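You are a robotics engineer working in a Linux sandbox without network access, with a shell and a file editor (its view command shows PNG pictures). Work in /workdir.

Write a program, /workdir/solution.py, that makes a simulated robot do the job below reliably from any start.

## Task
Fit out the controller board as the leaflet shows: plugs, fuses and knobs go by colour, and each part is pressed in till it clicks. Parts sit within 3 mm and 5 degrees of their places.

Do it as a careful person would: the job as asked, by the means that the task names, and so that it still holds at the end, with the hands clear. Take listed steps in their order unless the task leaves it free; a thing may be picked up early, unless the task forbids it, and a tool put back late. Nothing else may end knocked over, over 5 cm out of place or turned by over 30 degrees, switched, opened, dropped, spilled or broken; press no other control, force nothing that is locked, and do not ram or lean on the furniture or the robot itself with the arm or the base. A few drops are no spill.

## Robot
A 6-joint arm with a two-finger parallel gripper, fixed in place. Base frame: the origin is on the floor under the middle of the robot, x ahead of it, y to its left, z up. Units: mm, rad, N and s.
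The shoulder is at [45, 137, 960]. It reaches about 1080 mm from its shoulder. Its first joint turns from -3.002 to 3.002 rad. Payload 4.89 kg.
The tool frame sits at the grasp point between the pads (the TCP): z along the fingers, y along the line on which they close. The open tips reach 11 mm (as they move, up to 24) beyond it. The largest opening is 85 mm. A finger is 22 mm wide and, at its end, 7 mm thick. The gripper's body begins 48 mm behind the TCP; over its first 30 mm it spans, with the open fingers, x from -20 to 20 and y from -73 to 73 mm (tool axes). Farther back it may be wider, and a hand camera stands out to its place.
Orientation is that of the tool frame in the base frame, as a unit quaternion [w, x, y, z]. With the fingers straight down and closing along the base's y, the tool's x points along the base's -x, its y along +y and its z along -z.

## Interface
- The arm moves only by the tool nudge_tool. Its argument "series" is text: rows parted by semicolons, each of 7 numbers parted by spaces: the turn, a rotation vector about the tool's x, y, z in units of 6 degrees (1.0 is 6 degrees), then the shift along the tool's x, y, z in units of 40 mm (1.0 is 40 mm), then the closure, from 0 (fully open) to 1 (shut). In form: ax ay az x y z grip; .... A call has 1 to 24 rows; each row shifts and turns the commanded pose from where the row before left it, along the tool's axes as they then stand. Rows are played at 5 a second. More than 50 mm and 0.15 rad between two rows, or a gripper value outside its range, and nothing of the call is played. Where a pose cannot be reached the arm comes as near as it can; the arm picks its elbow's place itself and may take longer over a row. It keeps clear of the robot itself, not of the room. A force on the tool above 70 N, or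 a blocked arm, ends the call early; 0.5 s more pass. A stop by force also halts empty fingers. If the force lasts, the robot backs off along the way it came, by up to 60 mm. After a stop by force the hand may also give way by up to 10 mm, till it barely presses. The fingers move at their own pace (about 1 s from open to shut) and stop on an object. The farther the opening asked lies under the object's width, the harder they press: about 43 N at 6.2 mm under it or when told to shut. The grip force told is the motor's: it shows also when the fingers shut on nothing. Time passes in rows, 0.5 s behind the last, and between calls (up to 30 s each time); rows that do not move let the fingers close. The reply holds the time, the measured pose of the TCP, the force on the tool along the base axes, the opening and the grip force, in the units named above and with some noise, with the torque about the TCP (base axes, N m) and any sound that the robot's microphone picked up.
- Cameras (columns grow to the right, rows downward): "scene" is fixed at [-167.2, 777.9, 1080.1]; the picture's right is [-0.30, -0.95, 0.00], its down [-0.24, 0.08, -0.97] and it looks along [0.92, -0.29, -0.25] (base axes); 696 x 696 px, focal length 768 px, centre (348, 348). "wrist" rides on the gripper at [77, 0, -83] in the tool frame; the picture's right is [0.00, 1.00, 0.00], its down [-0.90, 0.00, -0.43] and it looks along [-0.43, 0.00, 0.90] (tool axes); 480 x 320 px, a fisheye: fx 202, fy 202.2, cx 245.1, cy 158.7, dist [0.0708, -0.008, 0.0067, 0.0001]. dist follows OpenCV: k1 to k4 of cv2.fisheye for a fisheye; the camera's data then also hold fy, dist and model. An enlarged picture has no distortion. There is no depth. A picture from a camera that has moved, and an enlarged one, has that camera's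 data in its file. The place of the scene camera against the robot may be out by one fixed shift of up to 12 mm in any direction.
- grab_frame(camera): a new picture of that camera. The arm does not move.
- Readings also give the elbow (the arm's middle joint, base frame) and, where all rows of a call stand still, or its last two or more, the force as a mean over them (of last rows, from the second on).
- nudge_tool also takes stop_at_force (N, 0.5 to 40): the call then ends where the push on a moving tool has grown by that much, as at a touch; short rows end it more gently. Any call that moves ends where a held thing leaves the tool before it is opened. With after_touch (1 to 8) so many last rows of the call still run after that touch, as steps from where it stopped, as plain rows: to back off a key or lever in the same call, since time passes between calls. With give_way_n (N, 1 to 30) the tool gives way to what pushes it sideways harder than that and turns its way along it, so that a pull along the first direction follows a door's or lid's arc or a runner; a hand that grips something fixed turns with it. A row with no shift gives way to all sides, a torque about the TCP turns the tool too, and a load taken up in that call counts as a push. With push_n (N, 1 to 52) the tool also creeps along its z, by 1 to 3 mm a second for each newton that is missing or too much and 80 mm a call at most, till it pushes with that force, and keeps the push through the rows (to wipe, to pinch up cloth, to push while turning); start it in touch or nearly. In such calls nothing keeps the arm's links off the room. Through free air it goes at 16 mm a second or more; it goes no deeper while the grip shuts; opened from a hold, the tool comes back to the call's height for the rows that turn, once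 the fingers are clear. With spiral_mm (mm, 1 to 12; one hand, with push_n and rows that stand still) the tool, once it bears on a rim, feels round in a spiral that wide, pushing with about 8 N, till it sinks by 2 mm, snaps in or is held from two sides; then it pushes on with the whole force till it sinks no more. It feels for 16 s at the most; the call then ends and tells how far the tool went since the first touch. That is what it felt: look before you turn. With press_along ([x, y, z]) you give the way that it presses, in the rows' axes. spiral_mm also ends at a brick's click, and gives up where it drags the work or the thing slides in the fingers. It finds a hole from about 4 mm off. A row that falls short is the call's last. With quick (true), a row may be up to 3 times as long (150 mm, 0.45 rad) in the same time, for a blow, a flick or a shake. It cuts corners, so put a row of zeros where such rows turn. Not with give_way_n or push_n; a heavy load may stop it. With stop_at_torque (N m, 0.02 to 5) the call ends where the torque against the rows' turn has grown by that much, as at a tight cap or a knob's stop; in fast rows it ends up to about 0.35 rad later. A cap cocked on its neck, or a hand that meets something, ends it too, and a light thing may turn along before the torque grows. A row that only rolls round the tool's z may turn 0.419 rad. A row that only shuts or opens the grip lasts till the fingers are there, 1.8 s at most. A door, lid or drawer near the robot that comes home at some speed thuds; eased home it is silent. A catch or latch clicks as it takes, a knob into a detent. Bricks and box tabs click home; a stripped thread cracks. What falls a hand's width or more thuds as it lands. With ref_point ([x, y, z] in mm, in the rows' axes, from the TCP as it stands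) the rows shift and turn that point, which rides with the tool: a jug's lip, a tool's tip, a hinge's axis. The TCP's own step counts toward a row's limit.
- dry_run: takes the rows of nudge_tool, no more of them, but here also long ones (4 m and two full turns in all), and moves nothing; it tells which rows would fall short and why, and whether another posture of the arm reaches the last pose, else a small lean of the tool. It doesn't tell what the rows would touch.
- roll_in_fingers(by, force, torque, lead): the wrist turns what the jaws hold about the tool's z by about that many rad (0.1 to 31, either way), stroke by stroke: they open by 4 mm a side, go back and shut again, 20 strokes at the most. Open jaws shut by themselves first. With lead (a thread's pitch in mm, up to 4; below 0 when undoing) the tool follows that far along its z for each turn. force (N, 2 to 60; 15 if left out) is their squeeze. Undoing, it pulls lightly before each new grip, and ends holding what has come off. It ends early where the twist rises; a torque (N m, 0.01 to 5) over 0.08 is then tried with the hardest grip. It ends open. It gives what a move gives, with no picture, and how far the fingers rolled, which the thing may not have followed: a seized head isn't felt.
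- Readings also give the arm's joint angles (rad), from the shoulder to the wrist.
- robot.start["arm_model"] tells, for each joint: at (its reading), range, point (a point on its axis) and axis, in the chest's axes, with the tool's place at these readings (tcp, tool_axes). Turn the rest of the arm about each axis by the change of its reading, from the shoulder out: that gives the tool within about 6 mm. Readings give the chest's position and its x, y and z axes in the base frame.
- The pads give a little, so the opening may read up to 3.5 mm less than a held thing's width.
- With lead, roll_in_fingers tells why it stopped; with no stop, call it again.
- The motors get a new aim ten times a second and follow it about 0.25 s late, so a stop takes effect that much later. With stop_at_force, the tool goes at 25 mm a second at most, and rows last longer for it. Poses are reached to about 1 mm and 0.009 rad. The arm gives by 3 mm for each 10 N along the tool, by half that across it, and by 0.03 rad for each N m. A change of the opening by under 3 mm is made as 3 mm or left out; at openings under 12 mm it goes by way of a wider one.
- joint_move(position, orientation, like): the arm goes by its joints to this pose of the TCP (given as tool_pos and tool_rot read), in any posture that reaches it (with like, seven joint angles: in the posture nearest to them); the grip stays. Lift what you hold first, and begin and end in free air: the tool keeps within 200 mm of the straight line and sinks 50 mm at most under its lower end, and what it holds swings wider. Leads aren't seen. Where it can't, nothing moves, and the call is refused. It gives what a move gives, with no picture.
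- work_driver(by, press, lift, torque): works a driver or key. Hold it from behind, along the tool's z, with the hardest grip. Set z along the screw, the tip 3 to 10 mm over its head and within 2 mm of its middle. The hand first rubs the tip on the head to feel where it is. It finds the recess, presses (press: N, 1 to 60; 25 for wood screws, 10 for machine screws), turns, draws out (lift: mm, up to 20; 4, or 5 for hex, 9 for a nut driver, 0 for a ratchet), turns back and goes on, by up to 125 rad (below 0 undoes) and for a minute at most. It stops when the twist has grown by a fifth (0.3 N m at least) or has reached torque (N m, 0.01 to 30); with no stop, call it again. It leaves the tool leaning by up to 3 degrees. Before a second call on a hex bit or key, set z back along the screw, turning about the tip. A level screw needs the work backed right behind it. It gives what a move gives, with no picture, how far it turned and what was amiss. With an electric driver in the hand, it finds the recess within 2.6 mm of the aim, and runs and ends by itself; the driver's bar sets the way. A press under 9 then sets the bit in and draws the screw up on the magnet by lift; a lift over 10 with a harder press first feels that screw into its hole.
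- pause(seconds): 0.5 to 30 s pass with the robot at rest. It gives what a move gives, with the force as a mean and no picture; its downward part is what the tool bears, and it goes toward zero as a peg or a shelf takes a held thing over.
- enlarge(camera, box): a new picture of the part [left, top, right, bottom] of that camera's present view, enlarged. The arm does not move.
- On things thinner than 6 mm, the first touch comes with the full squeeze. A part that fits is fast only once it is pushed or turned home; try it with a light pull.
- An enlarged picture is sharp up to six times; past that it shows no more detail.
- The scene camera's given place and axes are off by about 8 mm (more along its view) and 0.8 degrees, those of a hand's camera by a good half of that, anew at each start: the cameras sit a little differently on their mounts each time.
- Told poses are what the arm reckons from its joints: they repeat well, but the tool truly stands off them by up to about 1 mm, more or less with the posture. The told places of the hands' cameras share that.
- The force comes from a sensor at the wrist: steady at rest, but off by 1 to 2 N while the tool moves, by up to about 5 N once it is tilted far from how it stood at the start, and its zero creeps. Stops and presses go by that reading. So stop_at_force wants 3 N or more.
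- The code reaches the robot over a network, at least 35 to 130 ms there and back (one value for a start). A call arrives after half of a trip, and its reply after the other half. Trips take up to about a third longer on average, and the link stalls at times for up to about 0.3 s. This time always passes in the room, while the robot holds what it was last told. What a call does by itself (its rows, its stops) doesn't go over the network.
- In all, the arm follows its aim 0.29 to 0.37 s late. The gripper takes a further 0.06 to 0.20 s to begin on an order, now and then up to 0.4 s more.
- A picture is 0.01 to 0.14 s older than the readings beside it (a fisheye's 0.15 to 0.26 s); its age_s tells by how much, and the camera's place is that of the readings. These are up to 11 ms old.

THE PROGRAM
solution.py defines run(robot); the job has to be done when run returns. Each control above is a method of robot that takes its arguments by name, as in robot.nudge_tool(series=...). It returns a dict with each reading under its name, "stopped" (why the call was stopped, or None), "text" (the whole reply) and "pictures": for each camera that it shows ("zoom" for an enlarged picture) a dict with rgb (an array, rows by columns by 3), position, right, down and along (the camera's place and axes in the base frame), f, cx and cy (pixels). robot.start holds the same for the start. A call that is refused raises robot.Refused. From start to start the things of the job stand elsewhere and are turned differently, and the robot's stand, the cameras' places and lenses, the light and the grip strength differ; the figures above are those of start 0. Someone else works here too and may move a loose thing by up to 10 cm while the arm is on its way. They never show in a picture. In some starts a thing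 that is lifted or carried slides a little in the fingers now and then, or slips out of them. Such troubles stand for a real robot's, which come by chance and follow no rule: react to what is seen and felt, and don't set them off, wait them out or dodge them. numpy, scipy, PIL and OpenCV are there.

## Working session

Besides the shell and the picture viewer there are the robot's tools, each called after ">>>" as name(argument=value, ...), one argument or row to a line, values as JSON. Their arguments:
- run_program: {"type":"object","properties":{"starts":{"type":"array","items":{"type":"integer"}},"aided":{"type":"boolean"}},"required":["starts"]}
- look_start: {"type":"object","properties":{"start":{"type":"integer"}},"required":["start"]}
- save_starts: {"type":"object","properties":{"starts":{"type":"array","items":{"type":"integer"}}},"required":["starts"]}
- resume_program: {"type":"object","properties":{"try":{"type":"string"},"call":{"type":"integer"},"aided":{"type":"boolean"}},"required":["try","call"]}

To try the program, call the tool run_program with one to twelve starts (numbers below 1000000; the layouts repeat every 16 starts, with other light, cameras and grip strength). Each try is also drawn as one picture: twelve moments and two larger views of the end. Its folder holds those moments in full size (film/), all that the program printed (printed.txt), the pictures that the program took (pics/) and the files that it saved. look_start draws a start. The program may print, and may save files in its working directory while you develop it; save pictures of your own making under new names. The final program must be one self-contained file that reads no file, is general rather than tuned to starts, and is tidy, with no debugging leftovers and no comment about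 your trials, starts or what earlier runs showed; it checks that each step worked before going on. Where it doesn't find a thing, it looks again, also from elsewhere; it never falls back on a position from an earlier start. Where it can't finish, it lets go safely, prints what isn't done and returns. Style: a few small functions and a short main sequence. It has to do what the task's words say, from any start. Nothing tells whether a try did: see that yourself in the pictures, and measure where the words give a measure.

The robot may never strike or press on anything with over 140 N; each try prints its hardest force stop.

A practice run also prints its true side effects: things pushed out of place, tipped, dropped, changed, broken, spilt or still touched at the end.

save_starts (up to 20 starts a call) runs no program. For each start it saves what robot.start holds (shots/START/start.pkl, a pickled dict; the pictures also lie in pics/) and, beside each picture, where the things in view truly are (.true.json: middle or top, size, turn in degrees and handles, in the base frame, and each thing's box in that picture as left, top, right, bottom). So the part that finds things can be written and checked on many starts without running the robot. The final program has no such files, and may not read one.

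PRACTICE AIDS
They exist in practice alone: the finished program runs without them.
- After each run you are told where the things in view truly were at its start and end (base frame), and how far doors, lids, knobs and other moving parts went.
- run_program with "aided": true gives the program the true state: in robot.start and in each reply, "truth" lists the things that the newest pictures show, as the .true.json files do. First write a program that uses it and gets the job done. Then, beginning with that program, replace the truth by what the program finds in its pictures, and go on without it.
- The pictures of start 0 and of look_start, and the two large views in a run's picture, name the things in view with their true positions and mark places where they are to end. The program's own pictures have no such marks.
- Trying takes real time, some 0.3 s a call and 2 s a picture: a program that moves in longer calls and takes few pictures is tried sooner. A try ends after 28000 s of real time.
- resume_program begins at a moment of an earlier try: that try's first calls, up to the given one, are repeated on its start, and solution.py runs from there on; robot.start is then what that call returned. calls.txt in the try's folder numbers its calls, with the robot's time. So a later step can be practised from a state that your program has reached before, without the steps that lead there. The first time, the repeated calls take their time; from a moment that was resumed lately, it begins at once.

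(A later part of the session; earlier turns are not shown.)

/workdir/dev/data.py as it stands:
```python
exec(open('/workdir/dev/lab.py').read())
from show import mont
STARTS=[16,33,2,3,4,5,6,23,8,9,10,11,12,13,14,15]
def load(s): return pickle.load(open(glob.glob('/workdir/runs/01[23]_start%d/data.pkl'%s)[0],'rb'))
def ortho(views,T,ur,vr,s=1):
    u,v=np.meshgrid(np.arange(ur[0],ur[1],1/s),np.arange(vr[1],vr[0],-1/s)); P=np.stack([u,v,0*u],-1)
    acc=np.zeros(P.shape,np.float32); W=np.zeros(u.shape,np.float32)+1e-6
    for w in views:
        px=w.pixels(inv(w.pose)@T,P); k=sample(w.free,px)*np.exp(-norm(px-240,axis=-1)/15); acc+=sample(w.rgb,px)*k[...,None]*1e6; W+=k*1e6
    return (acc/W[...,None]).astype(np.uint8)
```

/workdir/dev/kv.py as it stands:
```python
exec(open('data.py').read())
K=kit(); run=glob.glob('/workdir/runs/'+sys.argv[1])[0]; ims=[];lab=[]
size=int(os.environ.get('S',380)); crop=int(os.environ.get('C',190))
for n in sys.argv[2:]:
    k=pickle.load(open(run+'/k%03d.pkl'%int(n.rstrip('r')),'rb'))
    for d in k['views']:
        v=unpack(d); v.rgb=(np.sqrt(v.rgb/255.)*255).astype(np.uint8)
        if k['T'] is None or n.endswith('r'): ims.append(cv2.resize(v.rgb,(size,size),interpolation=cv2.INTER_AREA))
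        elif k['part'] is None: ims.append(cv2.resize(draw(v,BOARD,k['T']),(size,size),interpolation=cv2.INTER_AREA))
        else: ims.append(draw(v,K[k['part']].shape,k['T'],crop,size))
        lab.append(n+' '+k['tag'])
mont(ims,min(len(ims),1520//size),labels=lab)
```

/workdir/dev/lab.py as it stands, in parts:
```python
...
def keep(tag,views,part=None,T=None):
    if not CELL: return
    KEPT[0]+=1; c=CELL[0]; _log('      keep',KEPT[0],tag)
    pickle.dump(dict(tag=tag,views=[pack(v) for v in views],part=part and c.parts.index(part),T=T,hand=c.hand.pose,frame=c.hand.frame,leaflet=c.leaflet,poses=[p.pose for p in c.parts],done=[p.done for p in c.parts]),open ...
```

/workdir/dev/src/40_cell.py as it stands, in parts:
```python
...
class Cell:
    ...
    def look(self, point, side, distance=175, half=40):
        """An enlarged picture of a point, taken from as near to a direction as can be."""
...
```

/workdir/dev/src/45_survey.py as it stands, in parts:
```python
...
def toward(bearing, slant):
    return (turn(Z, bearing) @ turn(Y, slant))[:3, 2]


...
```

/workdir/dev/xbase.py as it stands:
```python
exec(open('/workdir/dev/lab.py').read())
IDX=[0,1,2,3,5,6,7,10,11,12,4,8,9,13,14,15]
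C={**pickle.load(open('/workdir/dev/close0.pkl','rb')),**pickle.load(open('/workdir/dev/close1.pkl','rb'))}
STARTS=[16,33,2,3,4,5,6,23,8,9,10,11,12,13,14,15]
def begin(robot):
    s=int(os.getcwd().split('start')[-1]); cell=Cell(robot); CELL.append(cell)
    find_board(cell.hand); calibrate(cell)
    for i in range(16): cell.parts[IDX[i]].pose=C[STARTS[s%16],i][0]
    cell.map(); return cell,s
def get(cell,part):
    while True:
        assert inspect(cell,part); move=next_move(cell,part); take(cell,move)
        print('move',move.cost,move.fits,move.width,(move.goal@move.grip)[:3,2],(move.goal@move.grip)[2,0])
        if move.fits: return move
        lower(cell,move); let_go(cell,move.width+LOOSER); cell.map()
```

```bash
cd /workdir/dev; python3 - <<'E'
import numpy as np
np.set_printoptions(precision=1,suppress=True,linewidth=150)
for s,n,k in ((68,'fuse vert',range(0,14)),(116,'relay',range(0,12)),(4,'blue',range(0,8))):
    a=np.load('/workdir/runs/015_start%d/probe.npy'%s); print(n)
    for r in a[list(k)]: print(r[:2],'free',r[2:5],'at',r[5:8],'F',r[8:])
E
grep -A34 "board" ../runs/015_start36/log.txt | grep "  \. " | sed -n 17,28p | cut -c1-130
```

```text
fuse vert
[0. 0.] free [-0.1  0.1 10.8] at [ 0.2 -0.3  7.1] F [-0.  -2.5  7.4]
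[0.7 0. ] free [ 1.4 -0.4 11.3] at [0.7 2.  6.3] F [0.  3.4 5. ]
[-0.7  0. ] free [-0.1 -0.3 10.2] at [-1.   0.1  7.1] F [-0.  -1.1  7.1]
[1.4 0. ] free [ 1.  -0.5 10.7] at [1.1 0.9 6.2] F [0.2 1.2 3.6]
[-1.4  0. ] free [-0.9 -0.  11.3] at [-1.9 -0.   7. ] F [-0.1 -1.4  6.8]
[2.4 0. ] free [ 2.1  0.3 10.9] at [ 3.2 -0.3  7.1] F [-0.1  0.6  7.1]
[0.  0.7] free [ 0.7  1.1 11.2] at [-0.5  2.1  5.9] F [-0.9  4.2  3.4]
[0.7 0.7] free [ 0.8  0.3 11. ] at [1.1 2.1 5.6] F [-0.3  2.1  4.3]
[-0.7  0.7] free [-0.3  0.6 11. ] at [-0.2  1.7  6.1] F [-0.8  1.6  3.3]
[1.4 0.7] free [ 1.6  1.  11.1] at [1.2 1.  5.8] F [-1.5 -0.1  3.3]
[-1.4  0.7] free [-1.   1.3 11.4] at [-0.8  1.3  5.9] F [-0.2  1.6  3.4]
[2.4 0.7] free [ 2.8  0.3 11.2] at [1.6 1.6 5.8] F [-1.8  0.1  3.4]
[ 0.  -0.7] free [ 0.2 -1.5 11.7] at [0.5 1.1 6.1] F [-0.1  4.3  3.8]
[ 0.7 -0.7] free [ 0.2 -0.9 10.5] at [ 1.1 -1.   6.6] F [-0.8 -2.   5.1]
relay
[0. 0.] free [-0.3 -0.4  9.3] at [ 0.  -0.   6.1] F [0.1 0.  5.7]
[0.7 0. ] free [ 1.3 -0.4 10.5] at [ 0.1 -0.1  6.1] F [-2.5 -1.9  7.9]
[-0.7  0. ] free [-0.6  0.2 10.1] at [ 0.1 -0.1  6.2] F [1.9 1.  6.5]
[1.4 0. ] free [ 1.3 -0.1  9.7] at [ 0.4 -0.2  6.5] F [-3.7  0.2  5.3]
[-1.4  0. ] free [-0.9  0.2 10.1] at [-0.3 -0.3  6.3] F [4.1 3.5 6.7]
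[2.4 0. ] free [ 2.5  0.2 10. ] at [2.2 0.2 6. ] F [ 0.4 -1.3  4.5]
[0.  0.7] free [ 0.1  1.1 10.1] at [ 0.  -0.1  6.3] F [ 0.5 -3.2  6.8]
[0.7 0.7] free [ 0.6  0.8 10. ] at [-0.1 -0.1  6.3] F [-2.5 -1.9  5.3]
[-0.7  0.7] free [-1.3  1.   9.8] at [-0.3  0.5  5.5] F [-0.1 -0.8  4.2]
[1.4 0.7] free [ 1.6 -0.  10.5] at [1.7 0.1 5.5] F [-0.5 -0.8  5.3]
[-1.4  0.7] free [-0.7  1.  10.2] at [-0.4  0.3  6.3] F [2.5 1.  5.9]
[2.4 0.7] free [ 2.2  1.2 10. ] at [2.2 1.1 5.8] F [-0.1 -0.9  5. ]
blue
[0. 0.] free [ 0.2  0.3 11.6] at [-0.  -0.4  6.8] F [ 0.5 -0.8  2.5]
[0.7 0. ] free [ 0.3 -0.2 11.9] at [ 0.9 -0.3  6.9] F [-0.3 -0.7  3. ]
[-0.7  0. ] free [-0.4  0.4 12.4] at [-1.2 -0.1  6.9] F [-0.8 -1.   4.4]
[1.4 0. ] free [ 1.1  0.3 11.8] at [ 1.6 -0.4  7.1] F [-0.  -0.5  2.4]
[-1.4  0. ] free [-1.   0.3 12.7] at [-0.7 -0.5  6.6] F [ 0.3 -1.   5.7]
[2.4 0. ] free [ 2.  -0.2 12.2] at [2.5 0.3 7.8] F [-0.5 -2.   6.6]
[0.  0.7] free [-0.2  1.  11.9] at [-0.  -0.1  6.4] F [-0.3 -1.5  2.5]
[0.7 0.7] free [ 1.1  0.5 11.9] at [0.9 0.5 6.8] F [ 1.4 -2.7  2.8]
  93.8       . 8  [27.53 10.15 65.25] F [-2.9   1.34  3.6 ] w 30.0  
  95.2       . 4  [28.52  9.86 73.45] F [-0.5   0.64 -0.1 ] w 30.0  
  96.9       . 5  [26.61  9.93 70.15] F [-0.21  0.49  0.1 ] w 30.0  
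  99.1       . 8  [25.83 10.29 64.35] F [ 1.06 -0.07  1.2 ] w 30.0  
 100.6       . 4  [25.83 10.29 73.35] F [-0.21  0.35  0.8 ] w 26.1  
 102.0       . 4  [26.19 10.07 73.35] F [-0.71  0.28  6.3 ] w 26.1  
 104.7       . 10  [26.4  10.29 73.25] F [-4.59 -6.15 27.3 ] w 26.1  
 106.1       . 4  [26.33 10.36 72.75] F [-3.39 -0.99  7.1 ] w 26.1  
 107.6       . 4  [26.19 10.22 72.75] F [-2.33 -0.35 11.4 ] w 26.1  
 110.0       . 9  [26.26 10.43 72.55] F [-0.42 -4.81 29.  ] w 26.1  
 111.5       . 4  [26.26 10.43 72.55] F [ 0.71 -0.71 11.1 ] w 26.1  
 112.9       . 4  [26.26 10.43 72.55] F [-2.47 -0.92 13.1 ] w 26.1  
```

```bash
cd /workdir/dev; grep keep ../runs/015_start68/log.txt | awk '{printf "%s:%s ",$3,$4}'; S=380 C=110 python3 kv.py 015_start68 1 3 4 5 6 2; cp /tmp/m.png /tmp/m1.png;  S=380 C=110 python3 kv.py 015_start52 2 3 4 5; python3 -c "
import cv2,numpy as np
cv2.imwrite('/tmp/m.png',np.vstack([cv2.imread('/tmp/m1.png'),cv2.imread('/tmp/m.png')]))"
```

```text
1:inspect 2:before 3:hand 4:board 5:hand 6:board 
```

View /tmp/m.png

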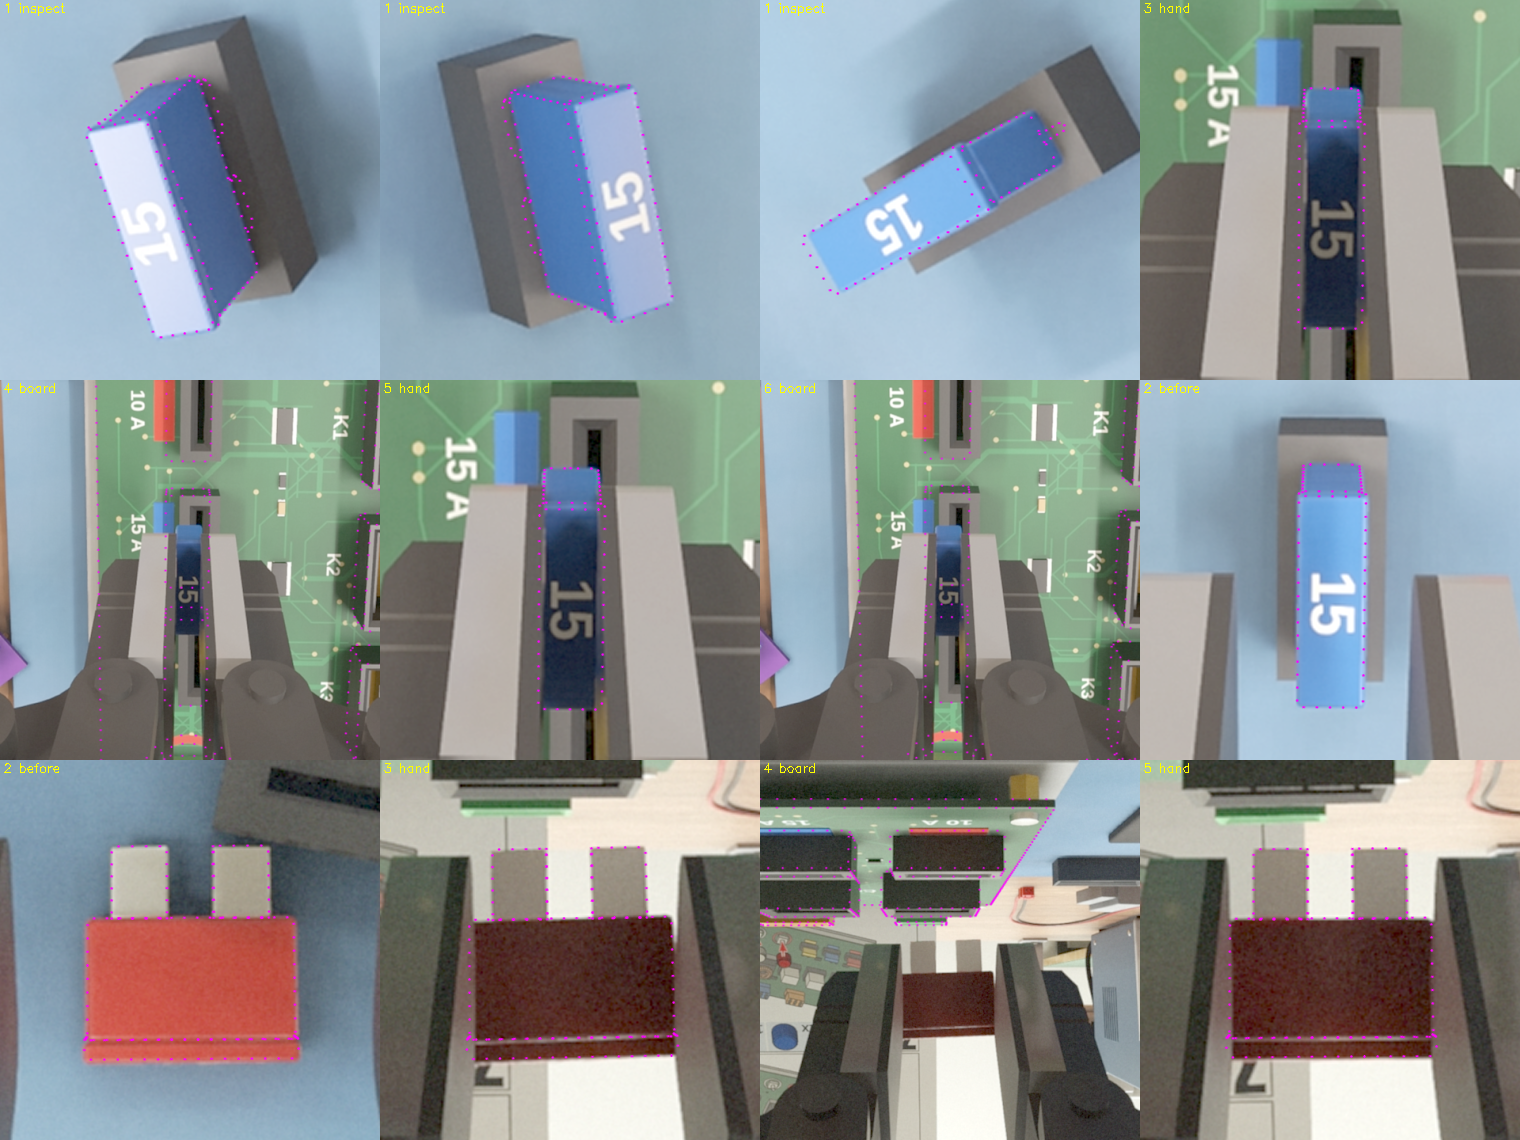

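```bash
cd /workdir/dev; grep -n "" ../runs/010_start0/printed.txt | cut -c1-120 | sed -n '/pick [456]/,$p' | grep -v "^[0-9]*:[a-z_ ]*:\|elbow" | sed -n 5,26p; cat > ../solution.py <<'E'
exec(open('/workdir/dev/xbase.py').read())
def run(robot):
    cell,s=begin(robot); h=cell.hand
    V=[cell.look((u,v,28),toward(*side),170,55) for side in ((0,0),(0,40),(180,40),(-90,45),(90,25)) for u,v in ((-60,45),(-60,-25),(0,-25),(0,45),(65,45),(65,-25))]
    keep('sockets',V)
E
```

```text
81:134.5 lifted p=[-210.74  -79.54   77.7 ] F=[-0.21  0.07  0.  ] w=21.9 g=43.2  
82:place (np.False_, np.float64(2.9793808298522833))
83:[-0.11 -0.1   0.38  0.    0.   -0.  ]
84:149.1 touch p=[-48.46 -16.96  67.6 ] F=[0.49 3.32 2.9 ] w=21.9 g=42.8 stopped in row 8: the force on the tool changed
85:part [ 0.49 -0.37  7.02 -0.    0.    0.  ]
86:150.3 open p=[-48.53 -17.03  67.5 ] F=[0.42 3.25 2.  ] w=26.7 g=0.1  {'mean force': [2.65, 2.14, 2.18]}
87:163.6 press touch p=[-48.18   6.37  81.9 ] F=[-0.49  0.07  0.6 ] w=0.0 g=34.5 stopped in row 10: the force on the too
88:above seat 6.999999999999972
89:164.9 7.00 p=[-48.18   6.37  81.9 ] F=[-0.64 -0.07  2.8 ] w=0.0 g=34.2  {'mean force': [-0.31, -0.04, 2.56]}
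90:166.2 6.80 p=[-48.25   6.44  81.7 ] F=[-0.71 -0.99  5.9 ] w=0.0 g=33.0  {'mean force': [-1.01, -0.37, 5.78]}
91:167.6 6.50 p=[-48.25   6.44  81.4 ] F=[-0.49 -1.2   7.5 ] w=0.0 g=32.7  {'mean force': [-1.37, -0.66, 7.59]}
92:168.9 5.30 p=[-48.03   6.51  80.2 ] F=[-0.42 -2.12  9.6 ] w=0.0 g=32.9  {'mean force': [-1.84, -0.98, 9.49]}
93:170.2 4.90 p=[-48.03   6.51  79.8 ] F=[-0.57 -2.26 11.  ] w=0.0 g=33.4  {'mean force': [-2.16, -1.33, 11.11]}
94:171.6 4.20 p=[-47.89   6.51  79.1 ] F=[-0.78 -3.32 13.1 ] w=0.0 g=33.2  {'mean force': [-2.61, -1.59, 13.04]}
95:172.9 3.80 p=[-47.82   6.58  78.7 ] F=[-0.85 -3.68 14.7 ] w=0.0 g=33.3  {'mean force': [-3.08, -1.91, 14.9]}
96:174.2 0.10 p=[-48.1    6.44  75.  ] F=[-0.42 -2.83 11.6 ] w=0.0 g=32.9  {'mean force': [-2.87, -1.51, 11.79], 'heard'
97:175.6 0.10 p=[-48.1    6.44  75.  ] F=[-0.85 -3.25 13.  ] w=0.0 g=33.5  {'mean force': [-3.02, -2.03, 13.35]}
98:176.9 0.10 p=[-48.03   6.51  75.  ] F=[-0.92 -4.6  17.  ] w=0.0 g=32.0  {'mean force': [-3.74, -2.56, 16.94]}
99:178.2 0.10 p=[-48.03   6.51  75.  ] F=[-1.2  -5.44 20.7 ] w=0.0 g=32.7  {'mean force': [-4.53, -3.06, 20.47]}
100:179.6 0.10 p=[-48.1    6.58  75.  ] F=[-1.06 -5.73 22.6 ] w=0.0 g=33.4  {'mean force': [-5.01, -3.35, 22.58]}
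111:joints allow a turn about the tool's z of: [3.142, -2.793]
114:above seat 0.20000000000001705
```

>>> run_program(
  starts=[4],
)

```text
start 4: the program ran to its end; ended at 113 s after 79 calls; force stops 0; side effects: none; picture: runs/016_start4/film.png
truly, at the start (base frame, mm): green terminal plug middle [489.0, 742.0, 757.0], turned 1.0 degrees; orange terminal plug middle [449.0, 679.0, 763.0], turned -126.0 degrees; blue terminal plug middle [452.0, 625.0, 768.0], turned -45.0 degrees; grey terminal plug middle [528.0, 676.0, 757.0], turned -150.0 degrees; white relay middle [332.0, 628.0, 767.0], turned -21.0 degrees; white relay middle [281.0, 584.0, 764.0], turned 130.0 degrees; white relay middle [398.0, 649.0, 764.0], turned -160.0 degrees; red fuse middle [365.0, 561.0, 759.0], turned 147.0 degrees; blue fuse middle [384.0, 518.0, 767.0], turned -45.0 degrees; yellow fuse middle [306.0, 596.0, 767.0], turned -45.0 degrees; plug-in transformer middle [650.0, 342.0, 770.0], turned -19.0 degrees; purple driver card middle [802.0, 277.0, 763.0], turned 136.0 degrees; purple driver card middle [447.0, 369.0, 757.0], turned 174.0 degrees; red knob middle [650.0, 202.0, 764.0], turned 39.0 degrees; white knob middle [609.0, 275.0, 764.0], turned 38.0 degrees; blue knob middle [660.0, 273.0, 764.0], turned 100.0 degrees
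truly, at the end (base frame, mm): green terminal plug middle [489.0, 742.0, 757.0], turned 1.0 degrees; orange terminal plug middle [449.0, 679.0, 763.0], turned -126.0 degrees; blue terminal plug middle [452.0, 625.0, 768.0], turned -45.0 degrees; grey terminal plug middle [528.0, 676.0, 757.0], turned -150.0 degrees; white relay middle [332.0, 628.0, 767.0], turned -21.0 degrees; white relay middle [281.0, 584.0, 764.0], turned 130.0 degrees; white relay middle [398.0, 649.0, 764.0], turned -160.0 degrees; red fuse middle [365.0, 561.0, 759.0], turned 147.0 degrees; blue fuse middle [384.0, 518.0, 767.0], turned -45.0 degrees; yellow fuse middle [306.0, 596.0, 767.0], turned -45.0 degrees; plug-in transformer middle [650.0, 342.0, 770.0], turned -19.0 degrees; purple driver card middle [802.0, 277.0, 763.0], turned 136.0 degrees; purple driver card middle [447.0, 369.0, 757.0], turned 174.0 degrees; red knob middle [650.0, 202.0, 764.0], turned 39.0 degrees; white knob middle [609.0, 275.0, 764.0], turned 38.0 degrees; blue knob middle [660.0, 273.0, 764.0], turned 100.0 degrees
```

```bash
cd /workdir/dev; wc -l src/*.py *.py; cat src/10_geom.py src/20_things.py
```

```text
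  140 src/10_geom.py
  115 src/20_things.py
  124 src/25_view.py
  116 src/27_find.py
  124 src/30_hand.py
   74 src/40_cell.py
   92 src/45_survey.py
  145 src/50_plan.py
   91 src/60_act.py
   36 src/90_run.py
   35 ba.py
   54 base.py
   26 cam.py
   10 data.py
   34 dims.py
   39 exp1.py
   41 fitdev.py
   12 kv.py
   30 lab.py
   31 meas.py
    9 meas2.py
   11 mont.py
   18 ref.py
   10 show.py
   26 stats.py
   11 t_close.py
   18 t_find.py
   23 t_plan.py
    7 v1.py
    8 v2.py
    9 v3.py
    9 v4.py
   12 v5.py
   15 xbase.py
 1555 total
import copy
import functools
import itertools

import cv2
import numpy as np
from scipy.spatial.transform import Rotation

inv, norm = np.linalg.inv, np.linalg.norm
X, Y, Z = np.eye(3)


# ---------------------------------------------------------------- poses (4 x 4 matrices, mm)

def pose(rot=np.eye(3), at=(0, 0, 0)):
    rot, at = np.asarray(rot, float), np.asarray(at, float)
    out = np.zeros(np.broadcast_shapes(rot.shape[:-2], at.shape[:-1]) + (4, 4))
    out[..., :3, :3], out[..., :3, 3], out[..., 3, 3] = rot, at, 1
    return out


def shift(*at):
    return pose(at=at)


def turn(axis, degrees):
    return pose(Rotation.from_rotvec(np.multiply.outer(np.radians(degrees), axis)).as_matrix())


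def step(vector):
    """The pose given by a shift and a rotation vector."""
    return pose(Rotation.from_rotvec(vector[..., 3:]).as_matrix(), vector[..., :3])


def unstep(T):
    return np.concatenate([T[..., :3, 3], Rotation.from_matrix(T[..., :3, :3]).as_rotvec()], -1)


def moved(T, points):
    return points @ np.swapaxes(T[..., :3, :3], -1, -2) + (T[..., None, :3, 3] if T.ndim > 2 else T[:3, 3])


def spaced(low, high, gap):
    """Middles of equal pieces, about gap long."""
    count = max(1, round((high - low) / gap))
    return low + (np.arange(count) + 0.5) * (high - low) / count


def raised(T, height):
    return shift(0, 0, height) @ T


# ---------------------------------------------------------------- shapes

class Solid:
    """An upright prism: a box (size x, y) or a cylinder (size is its diameter), from z = low to high.
    One that is not exact only stands for the bulk of something more intricate."""

    def __init__(self, size, low, high, at=(0, 0), colour=None, exact=True):
        self.round, self.colour, self.low, self.high, self.exact = np.isscalar(size), colour, low, high, exact
        half = np.ones(2) * size / 2
        angles = np.arange(20) * np.pi / 10
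        ring = np.c_[np.cos(angles), np.sin(angles)] if self.round else [(1, 1), (-1, 1), (-1, -1), (1, -1)]
        self.ring = np.c_[ring * half + at, np.zeros(len(ring))]
        self.sides = np.roll(self.ring, -1, 0) - self.ring
        self.normals = np.cross(self.sides, Z) / norm(self.sides, axis=1)[:, None]
        self.planes = np.r_[np.c_[self.normals, -(self.normals * self.ring).sum(1)], [[0, 0, 1, -high], [0, 0, -1, low]]]
        self.corners = np.r_[self.ring + low * Z, self.ring + high * Z]
        self.middle, self.half = np.r_[at, (low + high) / 2], np.r_[half, (high - low) / 2]

    def edges(self, gap):
        """Rows: a point, its edge's direction, both faces' normals, whether it shows only in outline, whether it is exact."""
        for i, (corner, side, normal) in enumerate(zip(self.ring, self.sides, self.normals)):
            length = norm(side)
            for z, face in ((self.low, -Z), (self.high, Z))[int(self.low == self.high):]:
                for s in spaced(0, length, gap):
                    yield np.r_[corner + side * s / length + z * Z, side / length, normal, face, 0, self.exact]
            if self.high - self.low > gap:
                for z in spaced(self.low, self.high, gap):
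                    yield np.r_[corner + z * Z, Z, normal, self.normals[i - 1], self.round, self.exact]

    def skin(self, gap):
        """Rows: a point of the surface and its normal times the area that it stands for."""
        rim = self.ring.copy()
        if self.round:
            rim = self.ring[::2]
        heights = spaced(self.low, self.high, gap)
        for corner, side in zip(rim, np.roll(rim, -1, 0) - rim):
            shares = spaced(0, norm(side), gap) / norm(side)
            area = np.cross(side, Z) * (self.high - self.low) / len(shares) / len(heights)
            yield from (np.r_[corner + side * s + z * Z, area] for s in shares for z in heights)
        xs, ys = (spaced(-h, h, gap) for h in self.half[:2])
        area = 4 * self.half[0] * self.half[1] / len(xs) / len(ys)
        for x, y, side in itertools.product(xs, ys, (-1, 1)):
            if not self.round or np.hypot(x, y) < self.half[0]:
                yield np.r_[self.middle + (x, y, side * self.half[2]), side * area * Z]


class Shape:
    """A rigid thing made of solids."""

    def __init__(self, solids, gap=1.5):
        self.solids, self.gap = solids, gap
        self.planes = np.concatenate([s.planes for s in solids])
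        self.firsts = np.cumsum([0] + [len(s.planes) for s in solids[:-1]])
        self.middles, self.halves = np.array([s.middle for s in solids]), np.array([s.half for s in solids])
        low, high = (self.middles - self.halves).min(0), (self.middles + self.halves).max(0)
        self.middle, self.size = (low + high) / 2, high - low
        self.edges = np.array([row for s in solids for row in s.edges(gap)])
        self.edges = self.edges[self.depth(self.edges[:, :3]) < 0.05]
        self.points = self.edges[:, :3]
        self.exposed = self.depth(self.points + 0.3 * (self.edges[:, 6:9] + self.edges[:, 9:12])) < -0.05
        skins = [(s.colour, np.array(list(s.skin(4)))) for s in solids if s.colour]
        self.skins = [(colour, skin[self.depth(skin[:, :3] + 0.01 * skin[:, 3:]) < 0]) for colour, skin in skins]

    def with_edges(self, kept=True):
        """The same shape with only those of these edges that are exact."""
        other = copy.copy(self)
        other.edges = self.edges[kept & (self.edges[:, 13] > 0)]
        return other

    def depth(self, points):
        """How far points lie inside."""
        return -np.maximum.reduceat(points @ self.planes[:, :3].T + self.planes[:, 3], self.firsts, 1).min(1)

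    def hides(self, points, eye):
        """Whether the shape stands between points and an eye."""
        height = points @ self.planes[:, :3].T + self.planes[:, 3] + 0.1
        slope = (eye - points) @ self.planes[:, :3].T + 1e-9
        enter = np.maximum.reduceat(np.where(slope < 0, -height / slope, 0), self.firsts, 1)
        leave = np.minimum.reduceat(np.where(slope > 0, -height / slope, 1), self.firsts, 1)
        return (np.maximum(enter, 0) < leave).any(1)

    def outline(self, eye):
        """Points and directions of the edges that show from an eye."""
        e = self.edges
        first, second = (((eye - e[:, :3]) * e[:, i:i + 3]).sum(1) > 0 for i in (6, 9))
        e = e[np.where(e[:, 12] > 0, first != second, first | second)]
        e = e[~self.hides(e[:, :3], eye)]
        return e[:, :3], e[:, 3:6]
# ---------------------------------------------------------------- the kit
# Work frame: on the table under the board's middle, x along the board toward the knobs, y toward the leaflet.
# A part's frame: at the middle of its foot, z up as it sits on the board, x along its socket.

MAT, PCB = 6, 22


def row(size, base, height, xs, ys, colour=None):
    return [Solid(size, base, base + height, at, colour) for at in itertools.product(xs, ys)]


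def plug(colour, width, poles):
    xs = (np.arange(poles) - (poles - 1) / 2) * 7.6
    return [Solid((width, 13.6), 8, 21.7, colour=colour), Solid((width - 3, 6.8), 0, 8, colour=colour),
            *row((4.2, 4.2), 21.7, 0, xs, (0,))]


def relay(colour):
    return [Solid((21.9, 16.7), 4, 29, colour=colour), *row((1.7, 0.7), 0, 4, (-7, 0, 7), (-5.5, 5.5))]


def fuse(colour):
    return [Solid((18.7, 5.2), 6.6, 17.4, colour=colour), Solid((19.2, 5.8), 17.4, 19.1, colour=colour),
            *row((5.1, 0.8), 0, 6.6, (-4.7, 4.7), (0,), "grey")]


def transformer(colour):
    return [Solid((29.7, 29.7), 4, 21, colour="black"), Solid(26, 23.5, 26, colour=colour, exact=False),
            Solid(21, 26, 28.5, colour=colour, exact=False)]


def card(colour):
    return [Solid((42, 1.6), 8, 38, colour=colour), Solid((34, 1.6), 0, 8), Solid((24, 13.6), 9, 35, colour="grey", exact=False)]


def knob(colour):
    return [Solid(19.6, 0, 14.7, colour=colour), Solid(17.4, 14.7, 16, colour=colour), Solid(6.4, -0.15, 0)]


class Part:
    def __init__(self, kind, colour, x, y, z, *sizes):
        self.kind, self.colour, self.name = kind, colour, f"{colour} {kind.__name__}"
        self.shape, self.rough = (Shape(kind(colour, *sizes), gap) for gap in (1.2, 3.5))
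        self.seat, self.pose, self.done, self.misses = shift(x, y, PCB + z), None, False, []

    @property
    def middle(self):
        return moved(self.pose, self.shape.middle)


def kit():
    """The parts in the leaflet's order, with their seats."""
    return [Part(plug, "green", -80, 55, 1, 16.1, 2), Part(plug, "orange", -34, 55, 1, 23.6, 3),
            Part(plug, "blue", 16, 55, 1, 23.6, 3), Part(plug, "grey", 70, 55, 1, 31.3, 4),
            Part(transformer, "copper", 27, 6, 0.4),
            *(Part(relay, "white", x, 6, 0.4) for x in (-12, -48, -84)),
            *(Part(card, "purple", 80, y, 1) for y in (24, -12)),
            *(Part(fuse, colour, x, -49, 1) for colour, x in (("red", -88), ("blue", -56), ("yellow", -24))),
            *(Part(knob, colour, x, -48, 6) for colour, x in (("red", 14), ("white", 50), ("blue", 86)))]


def plug_sockets(base, xs, y):
    return [Solid((width, 12.2), base, base + 9, (x, y)) for width, x in zip((18.4, 26, 26, 33.6), xs)]


BOARD = Shape([Solid((214, 144), PCB - 1.6, PCB), *plug_sockets(PCB, (-80, -34, 16, 70), 55),
               *row((27.3, 22.3), PCB, 10.3, (-84, -48, -12), (6,)), *row((35.3, 35.3), PCB, 10.4, (27,), (6,)),
               *row((42, 7.5), PCB, 9, (80,), (24, -12)), *row((23.5, 10.7), PCB, 7.8, (-88, -56, -24), (-49,)),
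               *(solid for size, height in ((26, 0), (20.8, 0), ((13, 13), 6), (6, 16))
                 for solid in row(size, PCB, height, (14, 50, 86), (-48,)))], gap=3)
FLOORS = [Solid((640, 200), 0, MAT), Solid((222, 152), MAT, PCB - 2), BOARD.solids[0],
          *row((160, 36), MAT, 3, (-221,), (0,)), *row((46, 46), MAT, 3, (165,), (55,))]
HOLDERS = [*plug_sockets(MAT, (-280, -236, -192, -148), 62), *row((23.5, 10.7), MAT, 7.8, (-275, -220, -165), (-62,)),
           *row((42, 7.5), MAT, 9, (250,), (70, 16))]
BYSTANDERS = [Solid((1200, 110), 0, 150, (0, 355)), Solid((200, 80), 0, 16, (-498, 102))]  # power supply and pliers


LEAFLET = Shape([Solid((420, 1.5), 0, 297)], gap=4)


class Relief:
    """The height of everything on the table, in half-millimetre cells: one layer for each sideways margin."""
    CORNER, CELLS = np.float32([-520, -260]), np.array([2000, 1200])

    def __init__(self, fixed, placed=(), margins=(0,)):
        heights = np.zeros(self.CELLS[::-1], np.float32)
        for solid, T in [*((solid, np.eye(4)) for solid in fixed), *placed]:
            cells = (moved(T, solid.corners)[:, :2] - self.CORNER) * 2
            low, high = (np.clip(bound, 0, self.CELLS - 1).astype(int) for bound in (cells.min(0), cells.max(0) + 1))
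            y, x = np.ogrid[low[1]:high[1] + 1, low[0]:high[0] + 1]
            top, bottom = np.inf, -np.inf
            for a, b, c, d in solid.planes @ inv(T) + (0, 0, 1e-6, 0):
                level = -(a * (x / 2 + self.CORNER[0]) + b * (y / 2 + self.CORNER[1]) + d) / c
                top, bottom = (np.minimum(top, level), bottom) if c > 0 else (top, np.maximum(bottom, level))
            patch = heights[low[1]:high[1] + 1, low[0]:high[0] + 1]
            np.maximum(patch, np.where(top >= bottom, top, 0), out=patch)
        discs = [cv2.getStructuringElement(cv2.MORPH_ELLIPSE, (round(margin * 2) * 2 + 1,) * 2) for margin in margins]
        self.layers = cv2.merge([cv2.dilate(heights, disc) for disc in discs])

    def under(self, points):
        """The heights under points, for each margin."""
        cells = ((points[..., :2] - self.CORNER) * 2).astype(np.float32).reshape(-1, points.shape[-2], 2)
        return cv2.remap(self.layers, cells, None, cv2.INTER_NEAREST, borderMode=cv2.BORDER_REPLICATE).reshape(*points.shape[:-1], -1)

    def gaps(self, poses, points):
        """For each pose and margin, how high the points stay over the relief."""
        gaps = [np.zeros((0, *self.layers.shape[2:]))]
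        for first in range(0, len(poses), 200):
            rows = poses[first:first + 200, :3].astype(np.float32).reshape(-1, 4)
            placed = (np.c_[points, np.ones(len(points))].astype(np.float32) @ rows.T).reshape(len(points), -1, 3)
            gaps.append((placed[..., 2:] - self.under(placed)).min(0))
        return np.concatenate(gaps)


FLOOR, FITTINGS = Relief(FLOORS), Relief(FLOORS + HOLDERS + BOARD.solids)
```

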